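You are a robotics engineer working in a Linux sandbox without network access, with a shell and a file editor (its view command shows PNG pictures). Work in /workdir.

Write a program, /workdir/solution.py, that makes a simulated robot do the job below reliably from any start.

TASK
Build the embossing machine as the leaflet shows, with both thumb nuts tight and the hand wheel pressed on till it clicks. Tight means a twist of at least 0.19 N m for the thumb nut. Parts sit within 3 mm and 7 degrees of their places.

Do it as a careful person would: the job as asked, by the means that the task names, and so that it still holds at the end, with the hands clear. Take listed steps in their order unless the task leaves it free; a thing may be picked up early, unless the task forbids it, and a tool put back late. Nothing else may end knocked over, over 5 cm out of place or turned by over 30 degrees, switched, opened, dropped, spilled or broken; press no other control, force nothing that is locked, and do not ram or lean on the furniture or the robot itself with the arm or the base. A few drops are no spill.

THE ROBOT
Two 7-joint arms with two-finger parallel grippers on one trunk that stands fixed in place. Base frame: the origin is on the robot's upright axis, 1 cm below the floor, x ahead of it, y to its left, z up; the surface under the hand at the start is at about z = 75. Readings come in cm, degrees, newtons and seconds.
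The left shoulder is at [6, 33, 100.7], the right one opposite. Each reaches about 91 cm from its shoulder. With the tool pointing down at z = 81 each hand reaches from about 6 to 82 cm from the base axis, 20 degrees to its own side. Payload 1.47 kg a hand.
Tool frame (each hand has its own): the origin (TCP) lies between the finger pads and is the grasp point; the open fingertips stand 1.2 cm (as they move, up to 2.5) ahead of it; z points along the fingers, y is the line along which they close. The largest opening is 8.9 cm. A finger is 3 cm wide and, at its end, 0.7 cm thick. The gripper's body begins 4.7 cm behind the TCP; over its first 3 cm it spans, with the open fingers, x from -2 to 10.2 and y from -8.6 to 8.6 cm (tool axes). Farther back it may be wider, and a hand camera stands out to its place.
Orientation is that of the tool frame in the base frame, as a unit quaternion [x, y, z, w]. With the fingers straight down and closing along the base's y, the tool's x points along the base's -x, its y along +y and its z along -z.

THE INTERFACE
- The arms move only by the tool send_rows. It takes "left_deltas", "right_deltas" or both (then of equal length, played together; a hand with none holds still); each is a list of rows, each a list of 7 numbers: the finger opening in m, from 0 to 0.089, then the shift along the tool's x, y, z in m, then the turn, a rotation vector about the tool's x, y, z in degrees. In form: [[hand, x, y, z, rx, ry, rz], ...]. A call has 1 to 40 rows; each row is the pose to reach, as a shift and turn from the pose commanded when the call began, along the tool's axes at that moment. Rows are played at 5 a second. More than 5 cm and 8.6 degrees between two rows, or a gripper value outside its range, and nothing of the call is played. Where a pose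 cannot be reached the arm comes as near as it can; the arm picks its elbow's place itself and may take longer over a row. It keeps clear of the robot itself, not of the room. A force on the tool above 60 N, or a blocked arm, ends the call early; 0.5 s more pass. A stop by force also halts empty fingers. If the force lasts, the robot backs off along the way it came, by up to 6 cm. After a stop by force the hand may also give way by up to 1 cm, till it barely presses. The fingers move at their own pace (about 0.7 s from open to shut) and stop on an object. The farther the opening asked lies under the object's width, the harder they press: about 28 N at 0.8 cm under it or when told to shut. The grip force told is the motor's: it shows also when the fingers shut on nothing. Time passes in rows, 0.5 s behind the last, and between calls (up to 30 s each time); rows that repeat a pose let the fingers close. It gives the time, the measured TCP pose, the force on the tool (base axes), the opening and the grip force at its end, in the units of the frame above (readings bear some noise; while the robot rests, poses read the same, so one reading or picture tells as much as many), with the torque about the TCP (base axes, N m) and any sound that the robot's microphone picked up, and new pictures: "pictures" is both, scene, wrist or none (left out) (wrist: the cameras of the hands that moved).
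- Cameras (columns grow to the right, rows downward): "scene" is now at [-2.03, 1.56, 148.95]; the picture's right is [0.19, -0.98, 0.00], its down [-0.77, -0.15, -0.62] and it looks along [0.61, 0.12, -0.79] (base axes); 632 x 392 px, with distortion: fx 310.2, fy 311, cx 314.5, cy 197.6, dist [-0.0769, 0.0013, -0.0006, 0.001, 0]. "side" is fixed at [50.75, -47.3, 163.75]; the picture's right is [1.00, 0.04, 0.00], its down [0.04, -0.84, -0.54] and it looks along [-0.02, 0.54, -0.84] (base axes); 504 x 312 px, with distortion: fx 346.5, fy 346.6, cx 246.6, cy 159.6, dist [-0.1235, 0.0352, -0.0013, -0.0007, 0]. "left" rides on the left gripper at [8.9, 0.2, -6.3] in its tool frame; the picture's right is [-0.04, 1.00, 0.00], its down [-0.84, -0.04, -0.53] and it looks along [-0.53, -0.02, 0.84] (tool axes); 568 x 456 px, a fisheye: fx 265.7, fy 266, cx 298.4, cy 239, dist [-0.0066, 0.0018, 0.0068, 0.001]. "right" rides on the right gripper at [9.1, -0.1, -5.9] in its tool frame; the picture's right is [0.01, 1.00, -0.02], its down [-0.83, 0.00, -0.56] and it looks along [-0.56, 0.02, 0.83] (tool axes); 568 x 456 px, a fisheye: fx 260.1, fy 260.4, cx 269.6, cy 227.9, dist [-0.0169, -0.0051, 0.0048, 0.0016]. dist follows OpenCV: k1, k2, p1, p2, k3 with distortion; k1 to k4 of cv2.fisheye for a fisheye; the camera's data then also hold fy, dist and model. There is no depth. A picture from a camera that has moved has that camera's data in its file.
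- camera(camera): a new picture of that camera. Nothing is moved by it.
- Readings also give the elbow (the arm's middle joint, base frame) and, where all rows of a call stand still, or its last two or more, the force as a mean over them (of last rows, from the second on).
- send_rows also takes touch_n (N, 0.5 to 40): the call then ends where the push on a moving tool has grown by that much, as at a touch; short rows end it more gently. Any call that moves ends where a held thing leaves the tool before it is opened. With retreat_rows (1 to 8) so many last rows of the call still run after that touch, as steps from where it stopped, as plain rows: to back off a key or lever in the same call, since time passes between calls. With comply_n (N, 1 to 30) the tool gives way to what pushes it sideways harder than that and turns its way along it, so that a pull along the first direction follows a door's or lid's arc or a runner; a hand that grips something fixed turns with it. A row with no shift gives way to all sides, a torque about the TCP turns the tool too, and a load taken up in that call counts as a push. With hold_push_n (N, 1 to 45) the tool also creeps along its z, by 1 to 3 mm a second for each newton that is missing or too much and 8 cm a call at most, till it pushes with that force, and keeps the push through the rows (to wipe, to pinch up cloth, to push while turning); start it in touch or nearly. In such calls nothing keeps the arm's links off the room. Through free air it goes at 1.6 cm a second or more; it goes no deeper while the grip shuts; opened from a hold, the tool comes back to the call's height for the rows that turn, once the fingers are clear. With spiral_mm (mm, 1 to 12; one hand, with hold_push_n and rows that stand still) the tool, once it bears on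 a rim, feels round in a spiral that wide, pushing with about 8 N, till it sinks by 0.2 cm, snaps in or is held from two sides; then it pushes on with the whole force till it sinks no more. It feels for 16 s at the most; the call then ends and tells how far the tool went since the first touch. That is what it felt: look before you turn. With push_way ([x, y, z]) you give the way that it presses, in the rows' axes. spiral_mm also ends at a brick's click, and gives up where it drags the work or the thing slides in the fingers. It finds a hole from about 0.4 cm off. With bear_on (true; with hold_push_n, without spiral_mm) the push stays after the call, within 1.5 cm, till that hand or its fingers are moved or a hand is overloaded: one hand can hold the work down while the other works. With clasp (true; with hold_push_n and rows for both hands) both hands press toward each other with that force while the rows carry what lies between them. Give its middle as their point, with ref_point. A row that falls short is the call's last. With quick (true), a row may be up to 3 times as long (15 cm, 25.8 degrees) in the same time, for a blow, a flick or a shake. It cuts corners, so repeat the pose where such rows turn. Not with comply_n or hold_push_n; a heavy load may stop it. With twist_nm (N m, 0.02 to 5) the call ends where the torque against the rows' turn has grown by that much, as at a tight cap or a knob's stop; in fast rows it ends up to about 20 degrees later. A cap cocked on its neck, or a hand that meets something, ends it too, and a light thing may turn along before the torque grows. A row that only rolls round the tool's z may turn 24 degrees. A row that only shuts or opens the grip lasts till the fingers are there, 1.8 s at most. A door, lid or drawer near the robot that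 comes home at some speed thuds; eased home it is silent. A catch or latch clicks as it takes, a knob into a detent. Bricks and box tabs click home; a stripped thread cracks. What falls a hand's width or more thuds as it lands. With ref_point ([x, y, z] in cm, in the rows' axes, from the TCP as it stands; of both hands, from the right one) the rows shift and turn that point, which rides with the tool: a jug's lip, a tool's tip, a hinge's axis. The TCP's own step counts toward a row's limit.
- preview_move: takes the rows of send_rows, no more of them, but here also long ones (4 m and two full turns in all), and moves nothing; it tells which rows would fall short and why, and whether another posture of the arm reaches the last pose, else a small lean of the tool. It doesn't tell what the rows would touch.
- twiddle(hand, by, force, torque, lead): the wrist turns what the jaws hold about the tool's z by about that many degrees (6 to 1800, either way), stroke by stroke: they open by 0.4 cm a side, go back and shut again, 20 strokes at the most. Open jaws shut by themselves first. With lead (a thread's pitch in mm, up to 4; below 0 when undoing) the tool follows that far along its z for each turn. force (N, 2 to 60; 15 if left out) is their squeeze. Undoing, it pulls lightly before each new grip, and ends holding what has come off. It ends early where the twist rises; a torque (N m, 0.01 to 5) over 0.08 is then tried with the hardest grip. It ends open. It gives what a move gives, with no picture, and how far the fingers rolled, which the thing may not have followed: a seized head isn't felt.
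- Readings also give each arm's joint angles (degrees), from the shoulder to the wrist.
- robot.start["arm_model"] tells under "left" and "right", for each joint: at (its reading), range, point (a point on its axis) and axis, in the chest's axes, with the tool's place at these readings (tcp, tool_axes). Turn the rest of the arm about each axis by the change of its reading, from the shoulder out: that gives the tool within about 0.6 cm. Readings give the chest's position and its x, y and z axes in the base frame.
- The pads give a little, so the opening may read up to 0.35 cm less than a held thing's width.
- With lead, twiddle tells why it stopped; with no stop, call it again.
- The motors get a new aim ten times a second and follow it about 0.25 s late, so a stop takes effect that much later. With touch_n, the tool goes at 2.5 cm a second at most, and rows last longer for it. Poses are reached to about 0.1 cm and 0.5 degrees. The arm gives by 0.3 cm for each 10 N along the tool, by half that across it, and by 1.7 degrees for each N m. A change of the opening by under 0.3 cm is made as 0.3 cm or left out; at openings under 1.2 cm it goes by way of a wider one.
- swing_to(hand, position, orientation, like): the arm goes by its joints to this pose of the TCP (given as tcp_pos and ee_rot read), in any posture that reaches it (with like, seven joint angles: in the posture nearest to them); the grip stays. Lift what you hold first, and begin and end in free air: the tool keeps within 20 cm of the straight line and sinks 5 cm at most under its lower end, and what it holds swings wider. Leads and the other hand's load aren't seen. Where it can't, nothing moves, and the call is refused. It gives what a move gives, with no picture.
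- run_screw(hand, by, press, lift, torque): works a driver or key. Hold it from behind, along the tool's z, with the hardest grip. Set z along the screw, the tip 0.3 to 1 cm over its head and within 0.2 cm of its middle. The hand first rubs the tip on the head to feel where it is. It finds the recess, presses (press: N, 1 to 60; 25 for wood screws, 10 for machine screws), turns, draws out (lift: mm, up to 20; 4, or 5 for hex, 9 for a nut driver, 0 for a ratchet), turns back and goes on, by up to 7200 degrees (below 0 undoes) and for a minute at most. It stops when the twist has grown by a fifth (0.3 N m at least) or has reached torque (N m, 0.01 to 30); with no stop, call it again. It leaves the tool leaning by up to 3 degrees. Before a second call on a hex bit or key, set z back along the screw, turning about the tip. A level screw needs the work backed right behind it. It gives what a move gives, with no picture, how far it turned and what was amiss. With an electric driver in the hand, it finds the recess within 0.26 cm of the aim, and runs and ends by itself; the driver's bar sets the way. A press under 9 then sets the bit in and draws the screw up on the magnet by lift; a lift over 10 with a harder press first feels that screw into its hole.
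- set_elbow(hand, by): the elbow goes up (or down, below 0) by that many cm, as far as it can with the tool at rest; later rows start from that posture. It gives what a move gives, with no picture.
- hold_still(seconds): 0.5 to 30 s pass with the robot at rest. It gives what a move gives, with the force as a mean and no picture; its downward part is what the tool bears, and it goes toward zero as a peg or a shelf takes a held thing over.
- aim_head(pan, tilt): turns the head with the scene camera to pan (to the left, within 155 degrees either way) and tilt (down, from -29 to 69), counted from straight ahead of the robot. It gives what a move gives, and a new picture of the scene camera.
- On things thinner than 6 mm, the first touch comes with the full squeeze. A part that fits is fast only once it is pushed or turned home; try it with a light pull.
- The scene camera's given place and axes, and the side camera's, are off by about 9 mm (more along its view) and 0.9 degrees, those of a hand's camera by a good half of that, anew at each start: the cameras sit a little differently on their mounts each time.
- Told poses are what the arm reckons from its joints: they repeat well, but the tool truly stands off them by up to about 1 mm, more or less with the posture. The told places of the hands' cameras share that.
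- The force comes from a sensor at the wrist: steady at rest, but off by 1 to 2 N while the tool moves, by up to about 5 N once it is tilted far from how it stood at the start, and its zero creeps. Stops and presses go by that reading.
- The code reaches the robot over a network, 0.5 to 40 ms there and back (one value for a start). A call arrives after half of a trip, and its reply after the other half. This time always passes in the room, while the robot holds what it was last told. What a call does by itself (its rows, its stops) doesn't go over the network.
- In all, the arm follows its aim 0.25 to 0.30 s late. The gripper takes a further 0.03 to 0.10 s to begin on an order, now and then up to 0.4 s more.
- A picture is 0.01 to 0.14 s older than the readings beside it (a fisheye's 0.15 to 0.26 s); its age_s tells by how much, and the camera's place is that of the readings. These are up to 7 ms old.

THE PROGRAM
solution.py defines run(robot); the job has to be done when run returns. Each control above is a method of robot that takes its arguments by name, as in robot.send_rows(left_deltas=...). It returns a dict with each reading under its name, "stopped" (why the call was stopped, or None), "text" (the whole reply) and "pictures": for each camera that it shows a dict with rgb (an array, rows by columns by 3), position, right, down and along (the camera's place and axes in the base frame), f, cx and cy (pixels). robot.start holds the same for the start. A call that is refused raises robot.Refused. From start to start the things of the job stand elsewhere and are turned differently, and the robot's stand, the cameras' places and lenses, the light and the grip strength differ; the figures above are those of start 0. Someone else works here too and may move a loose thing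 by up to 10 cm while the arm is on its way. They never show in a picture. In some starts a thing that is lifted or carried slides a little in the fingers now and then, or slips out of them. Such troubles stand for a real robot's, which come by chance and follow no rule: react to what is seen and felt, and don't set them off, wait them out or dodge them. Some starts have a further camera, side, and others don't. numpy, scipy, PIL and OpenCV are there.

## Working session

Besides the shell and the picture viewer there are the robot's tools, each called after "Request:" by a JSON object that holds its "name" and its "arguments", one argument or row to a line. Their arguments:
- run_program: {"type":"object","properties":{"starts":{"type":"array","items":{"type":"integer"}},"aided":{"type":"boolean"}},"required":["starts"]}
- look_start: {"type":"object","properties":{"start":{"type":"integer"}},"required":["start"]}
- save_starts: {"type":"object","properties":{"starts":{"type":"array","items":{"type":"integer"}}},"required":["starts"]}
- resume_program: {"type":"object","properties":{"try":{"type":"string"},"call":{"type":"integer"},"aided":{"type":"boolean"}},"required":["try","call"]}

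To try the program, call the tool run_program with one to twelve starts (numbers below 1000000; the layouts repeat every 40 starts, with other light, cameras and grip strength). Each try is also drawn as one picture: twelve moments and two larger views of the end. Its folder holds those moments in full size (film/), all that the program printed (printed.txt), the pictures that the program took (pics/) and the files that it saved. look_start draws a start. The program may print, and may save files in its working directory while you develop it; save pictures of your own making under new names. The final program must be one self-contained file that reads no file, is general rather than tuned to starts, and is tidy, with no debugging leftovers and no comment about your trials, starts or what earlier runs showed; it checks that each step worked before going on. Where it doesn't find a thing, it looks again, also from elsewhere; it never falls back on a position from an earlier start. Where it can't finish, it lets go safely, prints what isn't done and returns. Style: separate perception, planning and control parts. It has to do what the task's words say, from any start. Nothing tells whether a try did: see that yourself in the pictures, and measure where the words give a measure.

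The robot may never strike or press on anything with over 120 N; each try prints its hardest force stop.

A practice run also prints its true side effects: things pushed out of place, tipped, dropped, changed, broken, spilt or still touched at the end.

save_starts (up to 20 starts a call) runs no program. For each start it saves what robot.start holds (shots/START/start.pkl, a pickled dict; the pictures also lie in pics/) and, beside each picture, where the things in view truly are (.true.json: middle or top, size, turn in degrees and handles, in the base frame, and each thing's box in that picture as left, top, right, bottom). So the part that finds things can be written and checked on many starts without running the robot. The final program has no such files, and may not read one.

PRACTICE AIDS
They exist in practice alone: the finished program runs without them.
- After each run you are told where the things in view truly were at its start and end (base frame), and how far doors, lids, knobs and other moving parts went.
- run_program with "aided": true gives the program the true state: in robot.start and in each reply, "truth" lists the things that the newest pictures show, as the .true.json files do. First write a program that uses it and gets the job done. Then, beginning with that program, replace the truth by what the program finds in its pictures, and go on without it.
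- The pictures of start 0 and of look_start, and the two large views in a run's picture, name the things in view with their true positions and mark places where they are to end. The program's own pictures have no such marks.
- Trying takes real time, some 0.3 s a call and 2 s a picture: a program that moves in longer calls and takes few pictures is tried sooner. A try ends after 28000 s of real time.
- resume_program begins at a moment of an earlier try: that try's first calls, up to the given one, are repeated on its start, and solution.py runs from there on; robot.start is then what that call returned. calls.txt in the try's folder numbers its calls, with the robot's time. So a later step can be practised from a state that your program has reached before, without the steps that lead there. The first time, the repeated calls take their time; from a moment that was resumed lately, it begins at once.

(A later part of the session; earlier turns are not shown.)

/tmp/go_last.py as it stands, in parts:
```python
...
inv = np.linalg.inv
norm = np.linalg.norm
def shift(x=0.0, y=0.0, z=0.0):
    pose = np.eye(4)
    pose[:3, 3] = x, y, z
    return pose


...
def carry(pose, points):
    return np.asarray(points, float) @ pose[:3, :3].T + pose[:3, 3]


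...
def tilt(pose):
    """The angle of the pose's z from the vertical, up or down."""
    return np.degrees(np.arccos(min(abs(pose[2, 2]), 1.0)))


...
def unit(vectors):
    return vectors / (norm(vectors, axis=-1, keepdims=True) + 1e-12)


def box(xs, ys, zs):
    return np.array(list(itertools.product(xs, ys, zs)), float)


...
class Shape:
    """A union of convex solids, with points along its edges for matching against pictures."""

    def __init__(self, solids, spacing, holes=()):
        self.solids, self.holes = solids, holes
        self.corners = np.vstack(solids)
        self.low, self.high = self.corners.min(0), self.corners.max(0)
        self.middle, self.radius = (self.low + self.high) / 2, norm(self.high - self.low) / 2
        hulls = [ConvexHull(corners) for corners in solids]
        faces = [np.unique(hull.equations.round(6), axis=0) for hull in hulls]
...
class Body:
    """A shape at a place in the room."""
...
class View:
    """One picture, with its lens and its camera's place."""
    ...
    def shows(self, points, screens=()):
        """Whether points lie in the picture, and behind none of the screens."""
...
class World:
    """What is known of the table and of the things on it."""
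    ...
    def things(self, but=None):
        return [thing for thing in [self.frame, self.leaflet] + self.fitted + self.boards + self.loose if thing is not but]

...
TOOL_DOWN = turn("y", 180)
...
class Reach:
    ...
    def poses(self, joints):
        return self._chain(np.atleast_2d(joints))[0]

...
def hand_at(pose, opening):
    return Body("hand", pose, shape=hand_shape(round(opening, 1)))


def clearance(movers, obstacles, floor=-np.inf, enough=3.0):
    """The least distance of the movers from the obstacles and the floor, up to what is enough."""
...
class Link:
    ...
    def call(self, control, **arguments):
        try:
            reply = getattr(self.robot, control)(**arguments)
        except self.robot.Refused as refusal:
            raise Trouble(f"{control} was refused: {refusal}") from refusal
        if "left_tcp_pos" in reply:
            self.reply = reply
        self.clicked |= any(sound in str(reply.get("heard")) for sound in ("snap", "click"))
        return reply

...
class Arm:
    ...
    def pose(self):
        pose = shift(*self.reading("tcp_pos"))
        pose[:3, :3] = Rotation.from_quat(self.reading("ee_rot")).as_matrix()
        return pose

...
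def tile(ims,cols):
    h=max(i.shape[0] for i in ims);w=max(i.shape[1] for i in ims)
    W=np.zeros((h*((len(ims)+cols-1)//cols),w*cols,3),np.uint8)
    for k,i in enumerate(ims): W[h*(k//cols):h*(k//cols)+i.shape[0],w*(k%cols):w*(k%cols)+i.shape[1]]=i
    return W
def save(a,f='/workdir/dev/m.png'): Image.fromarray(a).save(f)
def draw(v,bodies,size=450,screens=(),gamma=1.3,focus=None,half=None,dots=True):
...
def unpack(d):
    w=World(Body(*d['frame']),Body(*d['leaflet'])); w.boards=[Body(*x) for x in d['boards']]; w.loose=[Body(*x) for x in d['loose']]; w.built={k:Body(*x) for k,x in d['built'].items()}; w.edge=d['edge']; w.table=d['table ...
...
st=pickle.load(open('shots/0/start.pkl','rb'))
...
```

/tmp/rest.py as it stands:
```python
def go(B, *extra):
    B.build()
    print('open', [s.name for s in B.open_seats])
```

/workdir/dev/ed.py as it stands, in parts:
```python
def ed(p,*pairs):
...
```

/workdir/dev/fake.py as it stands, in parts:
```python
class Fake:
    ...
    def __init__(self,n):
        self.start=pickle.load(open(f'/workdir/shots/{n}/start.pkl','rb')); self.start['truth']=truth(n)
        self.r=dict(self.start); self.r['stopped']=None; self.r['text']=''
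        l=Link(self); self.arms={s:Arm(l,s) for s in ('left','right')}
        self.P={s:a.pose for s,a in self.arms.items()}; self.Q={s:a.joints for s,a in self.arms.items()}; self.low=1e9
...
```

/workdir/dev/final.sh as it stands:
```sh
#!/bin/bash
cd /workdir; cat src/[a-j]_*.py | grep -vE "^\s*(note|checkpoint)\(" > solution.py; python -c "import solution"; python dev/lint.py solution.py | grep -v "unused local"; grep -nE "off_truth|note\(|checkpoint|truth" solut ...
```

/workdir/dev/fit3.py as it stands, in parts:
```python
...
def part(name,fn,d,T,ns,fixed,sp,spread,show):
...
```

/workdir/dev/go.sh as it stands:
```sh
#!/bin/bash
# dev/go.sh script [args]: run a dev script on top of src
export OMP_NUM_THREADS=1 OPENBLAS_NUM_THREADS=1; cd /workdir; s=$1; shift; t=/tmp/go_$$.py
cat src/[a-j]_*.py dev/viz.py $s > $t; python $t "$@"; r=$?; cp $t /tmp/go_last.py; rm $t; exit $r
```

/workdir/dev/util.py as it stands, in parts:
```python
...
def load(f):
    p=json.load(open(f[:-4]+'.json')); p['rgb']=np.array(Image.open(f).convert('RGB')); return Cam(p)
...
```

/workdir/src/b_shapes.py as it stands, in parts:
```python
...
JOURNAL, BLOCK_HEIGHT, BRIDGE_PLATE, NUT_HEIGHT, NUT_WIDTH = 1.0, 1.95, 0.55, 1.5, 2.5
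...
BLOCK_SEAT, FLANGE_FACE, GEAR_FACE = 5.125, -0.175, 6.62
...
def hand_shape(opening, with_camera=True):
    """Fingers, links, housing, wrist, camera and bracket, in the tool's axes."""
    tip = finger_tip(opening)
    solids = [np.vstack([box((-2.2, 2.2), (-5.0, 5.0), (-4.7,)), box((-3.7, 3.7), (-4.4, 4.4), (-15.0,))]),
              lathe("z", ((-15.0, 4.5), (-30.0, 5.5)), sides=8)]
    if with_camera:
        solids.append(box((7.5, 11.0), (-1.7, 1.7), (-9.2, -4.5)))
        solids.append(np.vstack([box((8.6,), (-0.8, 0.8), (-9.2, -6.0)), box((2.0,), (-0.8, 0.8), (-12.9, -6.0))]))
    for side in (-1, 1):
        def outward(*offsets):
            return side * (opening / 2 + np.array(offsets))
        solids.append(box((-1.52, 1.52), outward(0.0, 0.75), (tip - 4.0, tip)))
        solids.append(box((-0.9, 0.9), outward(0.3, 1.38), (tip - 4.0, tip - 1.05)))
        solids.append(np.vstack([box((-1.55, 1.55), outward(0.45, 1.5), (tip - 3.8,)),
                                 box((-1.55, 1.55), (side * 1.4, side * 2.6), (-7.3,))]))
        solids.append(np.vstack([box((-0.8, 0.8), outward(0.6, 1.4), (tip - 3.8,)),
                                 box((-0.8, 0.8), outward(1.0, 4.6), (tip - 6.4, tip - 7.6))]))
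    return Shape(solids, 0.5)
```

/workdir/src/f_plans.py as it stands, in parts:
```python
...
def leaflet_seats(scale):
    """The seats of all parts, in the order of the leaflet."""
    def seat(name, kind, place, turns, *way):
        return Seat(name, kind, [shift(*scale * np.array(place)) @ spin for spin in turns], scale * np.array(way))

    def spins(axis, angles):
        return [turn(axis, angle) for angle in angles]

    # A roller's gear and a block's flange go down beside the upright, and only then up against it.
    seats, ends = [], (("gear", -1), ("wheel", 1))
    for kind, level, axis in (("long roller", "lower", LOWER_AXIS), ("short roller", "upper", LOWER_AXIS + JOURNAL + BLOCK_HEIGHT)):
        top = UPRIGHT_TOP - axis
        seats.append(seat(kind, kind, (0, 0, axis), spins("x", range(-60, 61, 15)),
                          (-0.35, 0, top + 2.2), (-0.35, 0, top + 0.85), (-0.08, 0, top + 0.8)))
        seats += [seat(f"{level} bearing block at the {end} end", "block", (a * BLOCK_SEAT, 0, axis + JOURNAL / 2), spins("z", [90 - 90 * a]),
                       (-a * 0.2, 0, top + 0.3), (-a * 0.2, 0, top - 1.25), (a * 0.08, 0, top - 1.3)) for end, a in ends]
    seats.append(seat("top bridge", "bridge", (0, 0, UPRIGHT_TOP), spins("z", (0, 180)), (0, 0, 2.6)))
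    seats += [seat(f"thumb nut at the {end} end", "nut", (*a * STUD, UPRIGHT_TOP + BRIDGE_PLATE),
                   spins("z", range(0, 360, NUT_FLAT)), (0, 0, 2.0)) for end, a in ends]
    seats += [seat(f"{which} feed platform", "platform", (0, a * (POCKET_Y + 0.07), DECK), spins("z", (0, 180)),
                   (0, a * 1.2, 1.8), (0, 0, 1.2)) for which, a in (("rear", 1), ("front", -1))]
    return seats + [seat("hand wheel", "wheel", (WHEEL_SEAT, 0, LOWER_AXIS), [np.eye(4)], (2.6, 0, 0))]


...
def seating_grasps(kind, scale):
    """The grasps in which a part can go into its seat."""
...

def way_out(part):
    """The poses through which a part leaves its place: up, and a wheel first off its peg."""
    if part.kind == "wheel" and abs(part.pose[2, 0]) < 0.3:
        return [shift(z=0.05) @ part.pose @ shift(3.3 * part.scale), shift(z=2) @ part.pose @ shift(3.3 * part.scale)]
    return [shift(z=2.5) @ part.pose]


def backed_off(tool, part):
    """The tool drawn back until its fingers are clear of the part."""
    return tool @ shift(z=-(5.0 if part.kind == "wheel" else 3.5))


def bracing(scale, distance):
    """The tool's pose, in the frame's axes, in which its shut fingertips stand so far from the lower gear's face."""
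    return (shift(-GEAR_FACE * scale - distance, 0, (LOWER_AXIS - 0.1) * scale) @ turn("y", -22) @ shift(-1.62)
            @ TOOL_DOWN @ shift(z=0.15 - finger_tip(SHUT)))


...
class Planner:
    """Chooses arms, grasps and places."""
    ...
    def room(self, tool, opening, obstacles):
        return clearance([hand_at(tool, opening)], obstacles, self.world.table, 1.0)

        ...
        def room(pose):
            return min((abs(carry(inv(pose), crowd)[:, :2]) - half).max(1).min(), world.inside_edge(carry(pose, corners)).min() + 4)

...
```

View /workdir/dev/m.png

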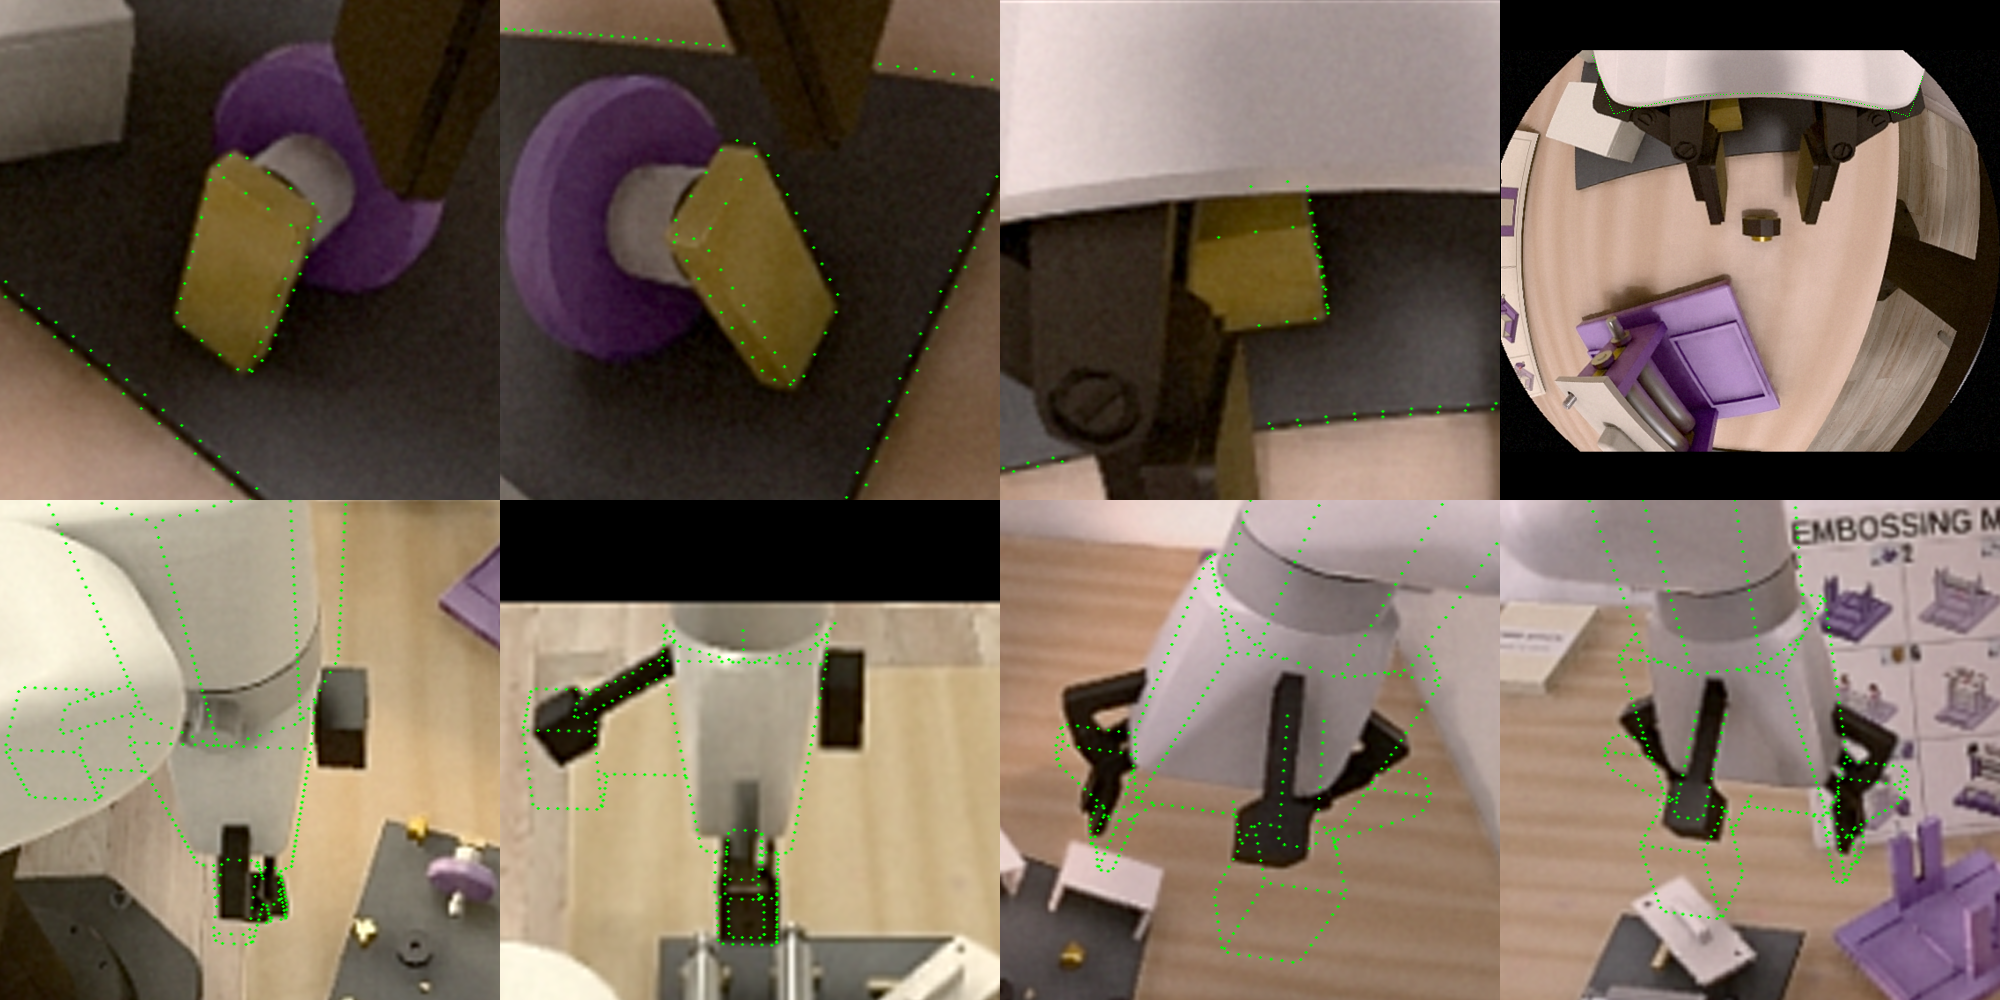

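```bash
cd /workdir && cat > dev/hc.py <<'E'
ims=[]
for n in range(40):
    try: st=pickle.load(open(f'shots/{n}/start.pkl','rb'))
    except Exception: continue
    if 'side' not in st['pictures']: continue
    for side in ('left','right'):
        v=View(st['pictures']['side']); T=shift(*st[side+'_tcp_pos']); T[:3,:3]=Rotation.from_quat(st[side+'_ee_rot']).as_matrix()
        c=carry(T,np.array([0,0,-8.]))
        if not v.shows(carry(T,np.array([[-5,0,-15.]])))[0]: continue
        bx=Body('b',T,shape=Shape([box((-6.3,-4),(-2.6,2.6),(-15.3,-12.1))],.3))
        im=np.ascontiguousarray(draw(v,[hand_at(T,8.9),bx],400,focus=c,half=14*v.focal[0]/norm(c-v.eye),gamma=1.8)); cv2.putText(im,f'{n} {side} {carry(inv(T),v.eye).round()}',(5,20),0,.6,(255,0,0),2); ims.append(im)
print(len(ims)); save(tile(ims[:15],5))
E
dev/go.sh dev/hc.py
```

```text
72
```

View /workdir/dev/m.png

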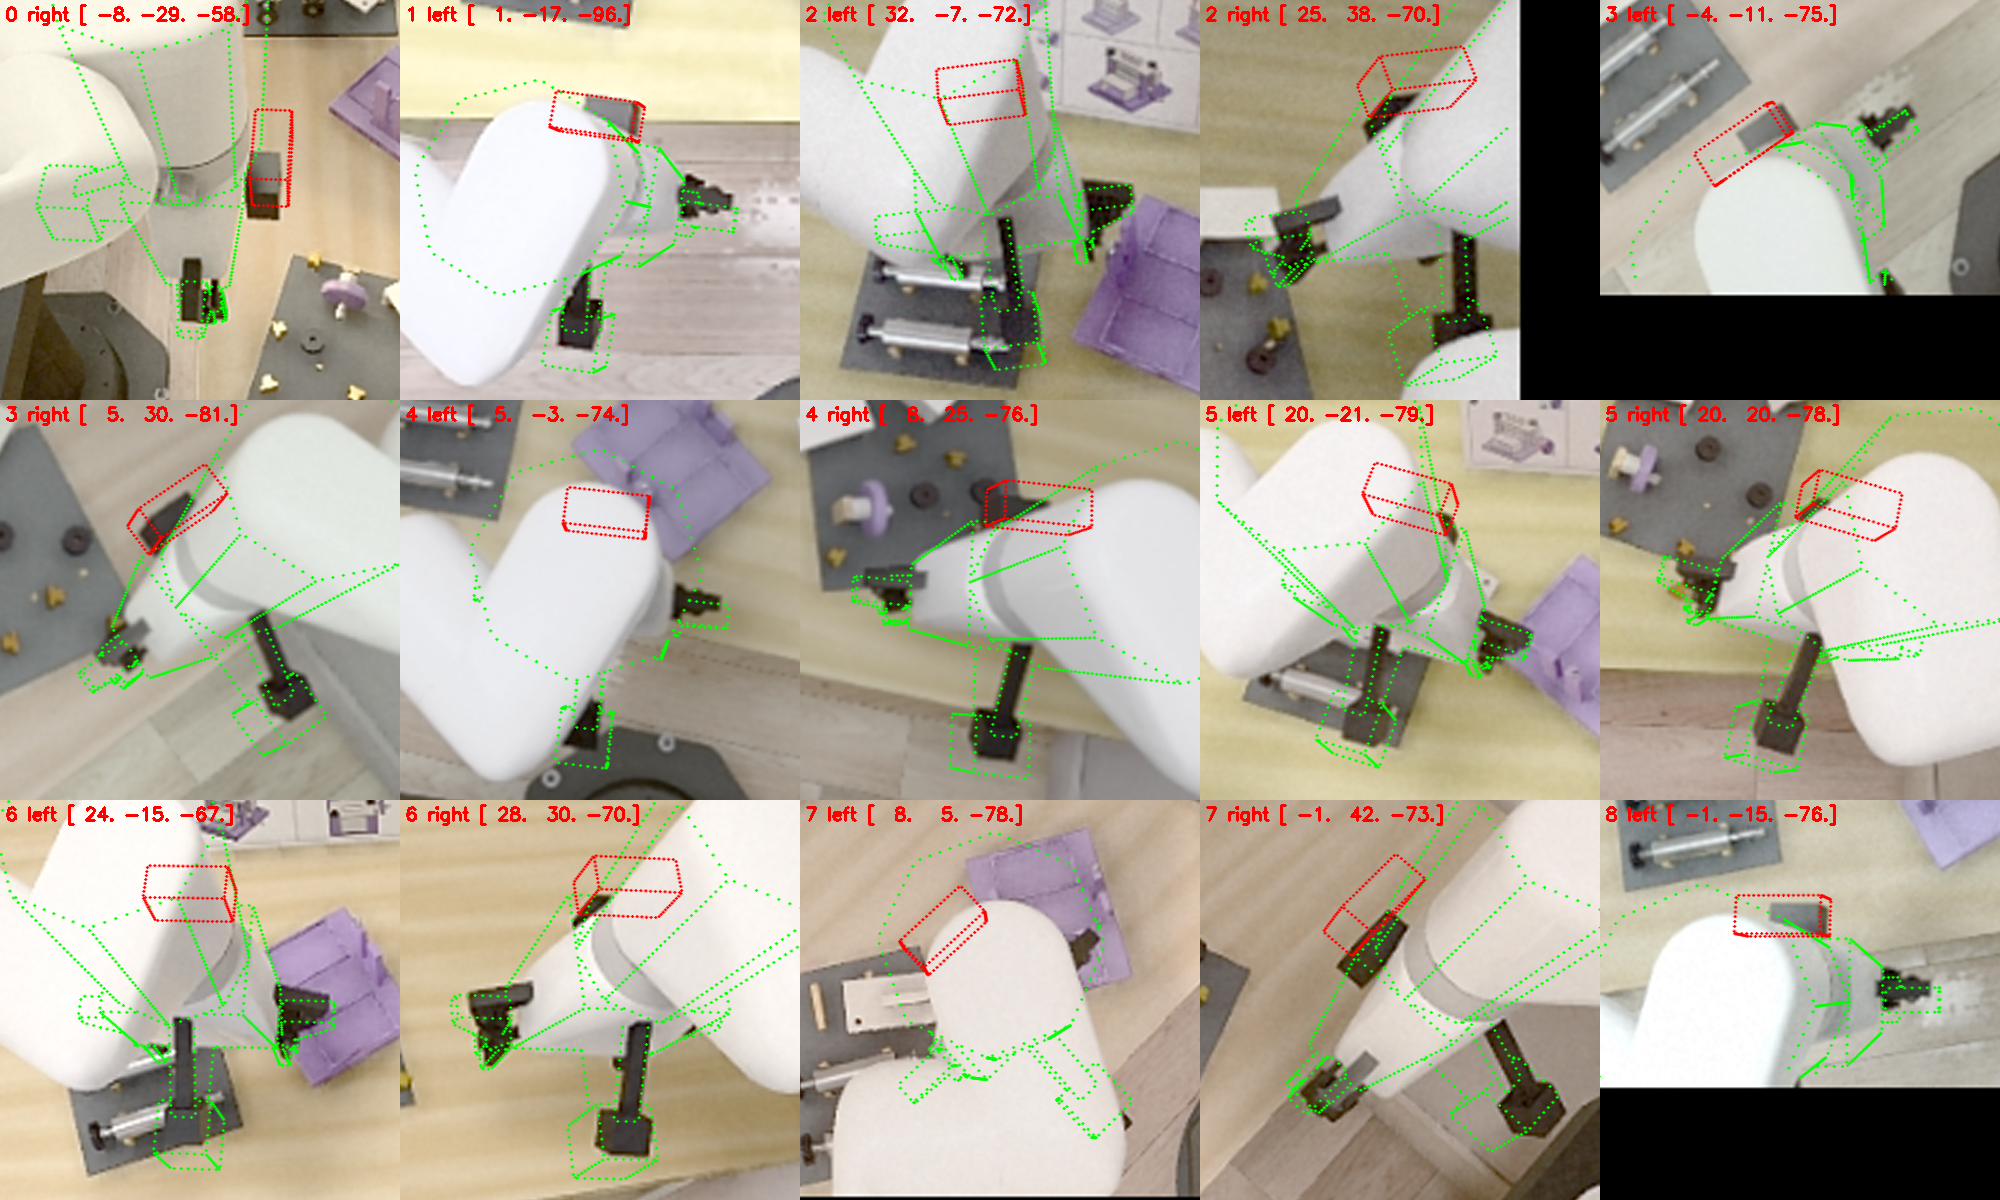

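```bash
cd /workdir && dev/go.sh dev/p1.py 0 2 3 7 12 14 17 > /tmp/p_before.txt; cat > /tmp/e.py <<'E'
from ed import ed
ed('b_shapes.py','''"""Fingers, links, housing, wrist, camera and bracket, in the tool's axes."""''','''"""Housing and wrist, the camera with its bracket and the box opposite them, fingers and links, in the tool's axes."""''',
'''box((2.0,), (-0.8, 0.8), (-12.9, -6.0))]))
''','''box((2.0,), (-0.8, 0.8), (-12.9, -6.0))]))
        solids.append(box((-6.0, -2.0), (-1.8, 1.8), (-13.5, -7.7)))
''')
ed('f_plans.py',('''def way_out''','''def backed_off'''),'''def way_out(part):
    """The poses through which a part leaves its place: up, and a wheel first off its level peg."""
    if part.kind == "wheel" and abs(part.pose[2, 0]) < 0.5:
        off_peg = shift(*3.3 * part.scale * unit(part.pose[:3, 0] * (1, 1, 0))) @ part.pose
        return [shift(z=0.05 + max(-part.pose[2, 0], 0)) @ off_peg, shift(z=2) @ off_peg]
    return [shift(z=2.5) @ part.pose]


''','''(a * BLOCK_SEAT, 0, axis + JOURNAL / 2), spins("z", [90 - 90 * a]),
                       (-a * 0.2, 0, top + 0.3), (-a * 0.2, 0, top - 1.25), (a * 0.08, 0, top - 1.3)) for end, a in ends]''','''(a * BLOCK_SEAT, 0, axis + JOURNAL / 2),
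                       spins("z", [90 - 90 * a]), (-a * 0.2, 0, top + 0.3), (-a * 0.2, 0, top - 1.25), (a * 0.08, 0, top - 1.3))
                  for end, a in ends]''')
E
PYTHONPATH=dev python /tmp/e.py; dev/go.sh dev/p1.py 0 2 3 7 12 14 17 > /tmp/p_after.txt; diff /tmp/p_before.txt /tmp/p_after.txt | cut -c1-220 | head -40
cat > dev/hc.py <<'E'
sh=Shape([box((-6.0, -2.0), (-1.8, 1.8), (-13.5, -7.7))],.3)
for run in ('053_start97','053_start102','053_start103','053_start107'):
  for f in sorted(glob.glob(f'runs/{run}/state_*.pkl')):
    d=pickle.load(open(f,'rb'))
    if not d['extra']: continue
    w=unpack(d); side,place=d['extra']; l=Body(*d['arms'][side]['load']); T=w.frame.pose@place@inv(l.pose)
    c=clearance([Body('b',T,shape=sh)],w.things())
    if c<2.5: print(run,d['name'],round(c,2),round(clearance([Body('b',w.frame.pose@bracing(w.scale,0),shape=sh)],w.things()),2))
E
dev/go.sh dev/hc.py
```

```text
3c3
< 3 F [73.  7.] -104 <-> [58.  3.] -99 [100.   0.] m0.9 l lo L0, bl R2, bl R2, sh L0, bl R2, bl[r1] R2, br L0, nu R0, nu R0, pl R3, pl R2, <-> [59.  3.] -99 [0. 0.] m1.9 l wh R1, 5s
---
> 3 F [73.  7.] -104 <-> [58.  3.] -99 [100.   0.] m0.9 l lo L0, bl R2, bl R2, sh L0, bl R2, bl[r1] R2, br L0, nu R0, nu R0, pl[r8] L3, pl R2, <-> [59.  3.] -99 [0. 0.] m1.9 l wh R1, 11s
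5c5
< 12 F [67. 10.] -99 <-> [55.  6.] -99 [7.2 0. ] m1.6 l lo L0, bl R2, bl R3, sh L1, bl L4, bl[plr0] R2, br L0, nu R1, nu R2, pl R2, pl R2, wh R1, 11s
---
> 12 F [67. 10.] -99 <-> [55.  6.] -99 [7.2 0. ] m1.6 l lo L0, bl R2, bl R3, sh L1, bl L4, bl[plr0] R2, br L0, nu R1, nu R2, pl R2, pl R2, wh R1, 12s
053_start97 rear feed platform hover 0.11 1.96
053_start97 front feed platform hover 0.92 1.96
053_start97 hand wheel hover 1.16 1.96
053_start97 long roller hover 1.89 2.92
053_start102 rear feed platform hover 2.32 2.67
053_start102 front feed platform hover 2.46 2.67
053_start102 hand wheel hover 2.08 2.67
053_start102 long roller hover 2.25 3.0
053_start103 front feed platform hover 1.04 1.92
053_start103 hand wheel hover 1.11 1.92
053_start103 rear feed platform hover 0.1 1.92
053_start103 long roller hover 1.46 2.88
053_start107 rear feed platform hover 1.36 2.43
053_start107 long roller hover 2.03 3.0
053_start107 front feed platform hover 1.63 2.43
```

```bash
cd /workdir && cat dev/p1.py | head -30; (dev/go.sh dev/p1.py 1 4 5 6 8 9 10 > /tmp/pa.txt 2>&1 &); dev/go.sh dev/p1.py 11 13 15 16 18 19 > /tmp/pb.txt 2>&1; sleep 20; cat /tmp/pa.txt /tmp/pb.txt | sed -E 's/lo L.*nu / ... /' | cut -c1-170; dev/resume.sh 053_start107 978 /tmp/rest.py
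```

```text
from collections import Counter
def why(P,side,part,g):
    tool=part.pose@g.hold; ob=P.world.things(but=part); r=P.reaches[side]
    if np.degrees(np.arccos(-tool[2,2]))>62: return 'lean'
    if r.slack(tool)<.4: return 'slack'
    op=min(g.width+.7,8.9)
    if P.room(tool,op,[])<=.1: return 'table'
    for o in ob:
        if P.room(tool,op,[o])<=.1: return o.kind
    if P.room(tool,op,[part])<=.03: return 'self'
    c=P.picking(side,part,g)
    return 'ok%d'%round(tilt(tool)) if np.isfinite(c[0]) else 'posture' if c[1] else 'way'
ims=[]
for n in sys.argv[1:]:
    w=unpack(pickle.load(open(f'dev/worlds/{n}.pkl','rb'))); P=Planner(w,reaches_of(int(n))); seats=leaflet_seats(w.scale); t0=time.time()
    print(n,'F',w.frame.pose[:2,3].round(),round(heading(w.frame.pose)),end=' ')
    for i,seat in enumerate(seats):
        if i==0 or i>8:
            k=9 if i==0 else i+1; g=P.station(seats[i:k],seats[k:])
            if g is not None:
                tr=P.frame_slide(g); print('<->',g[:2,3].round(),round(heading(g)),P.station_cost(np.array([w.frame.pose,g]),seats[i:k]).round(1),'m%.1f'%w.inside_edge(carry(g,w.scale*w.frame.shape.solids[0])).min(),tr and tr.side[0],end=' ')
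                if tr: w.frame=w.frame.at(g)
        s=seat.kind[:2]; plans=[]
        for k in range(4):
            parts=[p for p in w.loose if p.kind==seat.kind]
            if not parts: s+=' none'; parts=[Body(seat.kind,np.eye(4),w.scale)]; w.loose+=parts; p=parts[0]; break
            plans=[(p,t) for p in parts if (t:=P.to_seat(p,seat))]
            if plans: break
            p=max(parts,key=P.can_take)
            if P.can_take(p): q,r=p,P.to_better_place(p,seat)
1 F [71.  9.] -118 <-> [61.  5.] -83 [17.8  0. ] m-0.5 l  ... R1, nu[plr7][r8] L1, pl[r1] L2, <-> [63.  6.] -83 [0. 0.] m1.7 l pl R1, wh R1, 8s
4 F [57.  3.] -43  ... R0, <-> [55.  1.] -63 [1.3 0. ] m5.5 l pl L1, pl R2, wh R1, 5s
5 F [55. 19.] -24 <-> [49. 10.] -64 [4.1 0. ] m1.5 l  ... R1, pl L2, pl R2, wh R1, 5s
Traceback (most recent call last):
  File "/tmp/go_18217.py", line 2568, in <module>
    w=unpack(pickle.load(open(f'dev/worlds/{n}.pkl','rb'))); P=Planner(w,reaches_of(int(n))); seats=leaflet_seats(w.scale); t0=time.time()
                         ~~~~^^^^^^^^^^^^^^^^^^^^^^^^^^^^
FileNotFoundError: [Errno 2] No such file or directory: 'dev/worlds/6.pkl'
11 F [71.  3.] -101 <-> [62. -2.] -91 [67.1  0. ] m-1.3 r  ... R1, <-> [65.  0.] -141 [11.8  0.9] m-0.7 l pl[r3] R2, <-> [67.  1.] -111 [0. 0.] m1.7 l pl R7, wh R1, 7s
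13 F [ 72. -16.] -40 <-> [ 59. -11.] -70 [30.5  0. ] m4.4 r lo L0, bl R2, bl R3, 
 short roller [0. 0. 0.] 0.0 table 74.59 spots [[60.0, 32.0], [61.0, 38.0], [66.0, 33.0], [61.0, 44.0], [66.0, 40.0], [70.0, 36.0], [68.0, 45.0], [73.0, 40.0]]
  pick left {'slack': 420}
  seat left {'lean': 192, 'slack': 188, 'long roller': 30, 'ok41': 4, 'ok36': 6}
  pick right {'slack': 420}
  seat right {'lean': 192, 'slack': 158, 'long roller': 28, 'posture': 36, 'frame': 6}
sh none FAIL, bl R3, bl[r1] R2, br L1, nu[r1] R0, nu[r1] R0, pl R1, pl R2, wh R1, 8s
15 F [ 70. -21.] -52 <-> [ 61. -10.] -102 [4.  0.6] m-1.2 r  ... R1, <-> [ 63. -12.] -102 [0. 0.] m1.2 r pl R1, pl R2, wh R1, 6s
Traceback (most recent call last):
  File "/tmp/go_18218.py", line 2568, in <module>
    w=unpack(pickle.load(open(f'dev/worlds/{n}.pkl','rb'))); P=Planner(w,reaches_of(int(n))); seats=leaflet_seats(w.scale); t0=time.time()
                         ~~~~^^^^^^^^^^^^^^^^^^^^^^^^^^^^
FileNotFoundError: [Errno 2] No such file or directory: 'dev/worlds/16.pkl'
```

Request:
{"name": "resume_program", "arguments": {
  "try": "053_start107",
  "call": 978,
  "aided": true
}}

```text
start 107: the program ran to its end; ended at 2115 s after 58 calls; force stops 1, the hardest at 60 N; side effects: the hand isn't clear of emb lower; picture: runs/054_start107/film.png
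truly, at the start (base frame, cm): long roller middle [54.2, 21.5, 76.5], turned 175.0 degrees; short roller middle [60.6, 21.2, 76.5], turned 174.0 degrees; top bridge middle [70.1, 23.5, 76.5], turned 53.0 degrees; bearing block middle [56.5, -23.5, 75.4], turned -9.0 degrees; bearing block middle [49.6, -23.6, 75.4], turned -152.0 degrees; bearing block middle [59.2, -32.3, 75.4], turned 96.0 degrees; bearing block middle [47.4, -39.8, 75.4], turned 133.0 degrees; feed platform middle [62.8, -26.1, 76.5], turned 155.0 degrees; feed platform middle [63.3, -37.3, 76.5], turned 65.0 degrees; thumb nut middle [49.7, -33.8, 75.2], turned -113.0 degrees; thumb nut middle [55.9, -35.9, 75.2], turned 23.0 degrees; hand wheel middle [52.9, -26.9, 77.7], turned 95.0 degrees; roller board middle [61.6, 21.3, 75.0], turned -95.0 degrees; embosser frame middle [64.6, -1.3, 79.7], turned -72.0 degrees; fittings board middle [56.8, -32.0, 76.5], turned -85.0 degrees
truly, at the end (base frame, cm): long roller middle [59.1, -4.0, 78.4], turned -162.0 degrees; short roller middle [58.9, -3.2, 81.4], turned -162.0 degrees; top bridge middle [59.0, -3.6, 85.1], turned 108.0 degrees; bearing block middle [60.5, -8.3, 79.9], turned -72.0 degrees; bearing block middle [60.5, -8.3, 82.8], turned -72.0 degrees; bearing block middle [57.4, 1.4, 82.8], turned 108.0 degrees; bearing block middle [57.4, 1.4, 79.9], turned 107.0 degrees; feed platform middle [64.0, -1.9, 77.6], turned 108.0 degrees; feed platform middle [53.8, -5.2, 77.6], turned -72.0 degrees; thumb nut middle [55.7, 1.1, 85.2], turned -169.0 degrees; thumb nut middle [62.2, -8.1, 85.2], turned 52.0 degrees; hand wheel middle [61.6, -11.7, 78.4], turned 19.0 degrees; embosser frame middle [58.9, -3.5, 79.7], turned -72.0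 degrees; roller board middle [61.6, 21.3, 75.0], turned -95.0 degrees; fittings board middle [56.9, -31.8, 76.5], turned -86.0 degrees; embosser leaflet middle [90.2, -11.9, 87.1], turned -110.0 degrees
open []
```

```bash
cd /workdir && cat > dev/hc.py <<'E'
for s in (.93,1.0,1.04,1.07,1.09):
    w=World(Body('frame',np.eye(4),s),Body('leaflet',shift(100))); seats=leaflet_seats(s)
    for q in seats[:9]: w.built[q.name]=Body(q.kind,q.poses[len(q.poses)//2 if 'roller' in q.kind else 0],s)
    P=Planner(w,{}); out=[]
    for g in seating_grasps('platform',s):
        T=seats[9].poses[0]@g.hold
        if T[1,0]>0 and T[1,2]<.01:
            out.append((round(tilt(T@TOOL_DOWN)),round(min(P.room(t,8.9,w.things()) for t in (T,shift(*seats[9].way[0])@T,backed_off(T,Body('platform',T)))),2)))
    print(s,[(a,float(b)) for a,b in sorted(out)])
E
dev/go.sh dev/hc.py; grep -n "leans = {" src/f_plans.py; grep -c "13.5, -7.7" src/b_shapes.py
```

```text
0.93 [(0, -0.019999999552965164), (10, 0.9700000286102295), (20, 0.9200000166893005), (30, 0.9700000286102295), (40, 0.9399999976158142)]
1.0 [(0, 0.11999999731779099), (10, 1.0), (20, 1.0), (30, 1.0), (40, 0.9900000095367432)]
1.04 [(0, 0.23000000417232513), (10, 1.0), (20, 1.0), (30, 1.0), (40, 0.9900000095367432)]
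1.07 [(0, 0.1599999964237213), (10, 1.0), (20, 1.0), (30, 1.0), (40, 1.0)]
1.09 [(0, -0.05999999865889549), (10, 0.8600000143051147), (20, 1.0), (30, 1.0), (40, 1.0)]
292:            leans = {"platform": turn("x", -10 * np.sign(place[1])), "wheel": turn("y", 25)}
1
```

```bash
cd /workdir && dev/final.sh && awk 'length>145' solution.py && grep -nE "open\(|pickle|savez|imwrite|import " solution.py && cp solution.py dev/final_a.py && head -16 solution.py
```

```text
unused: []
attrs? {'SOLVED', 'SWIVELS'}
2453 solution.py
6:import copy
7:import itertools
8:from collections import namedtuple
9:from functools import lru_cache
11:import cv2
12:import numpy as np
13:from scipy import ndimage
14:from scipy.spatial import ConvexHull, KDTree
15:from scipy.spatial.transform import Rotation
"""Builds the embossing machine from its kit, in the order of the leaflet.

Lengths are in cm, angles in degrees, poses are 4 x 4 matrices in the base frame.
The machine's own axes: x along the rollers from the gears to the hand wheel, y along the feed, z up.
"""
import copy
import itertools
from collections import namedtuple
from functools import lru_cache

import cv2
import numpy as np
from scipy import ndimage
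from scipy.spatial import ConvexHull, KDTree
from scipy.spatial.transform import Rotation
```

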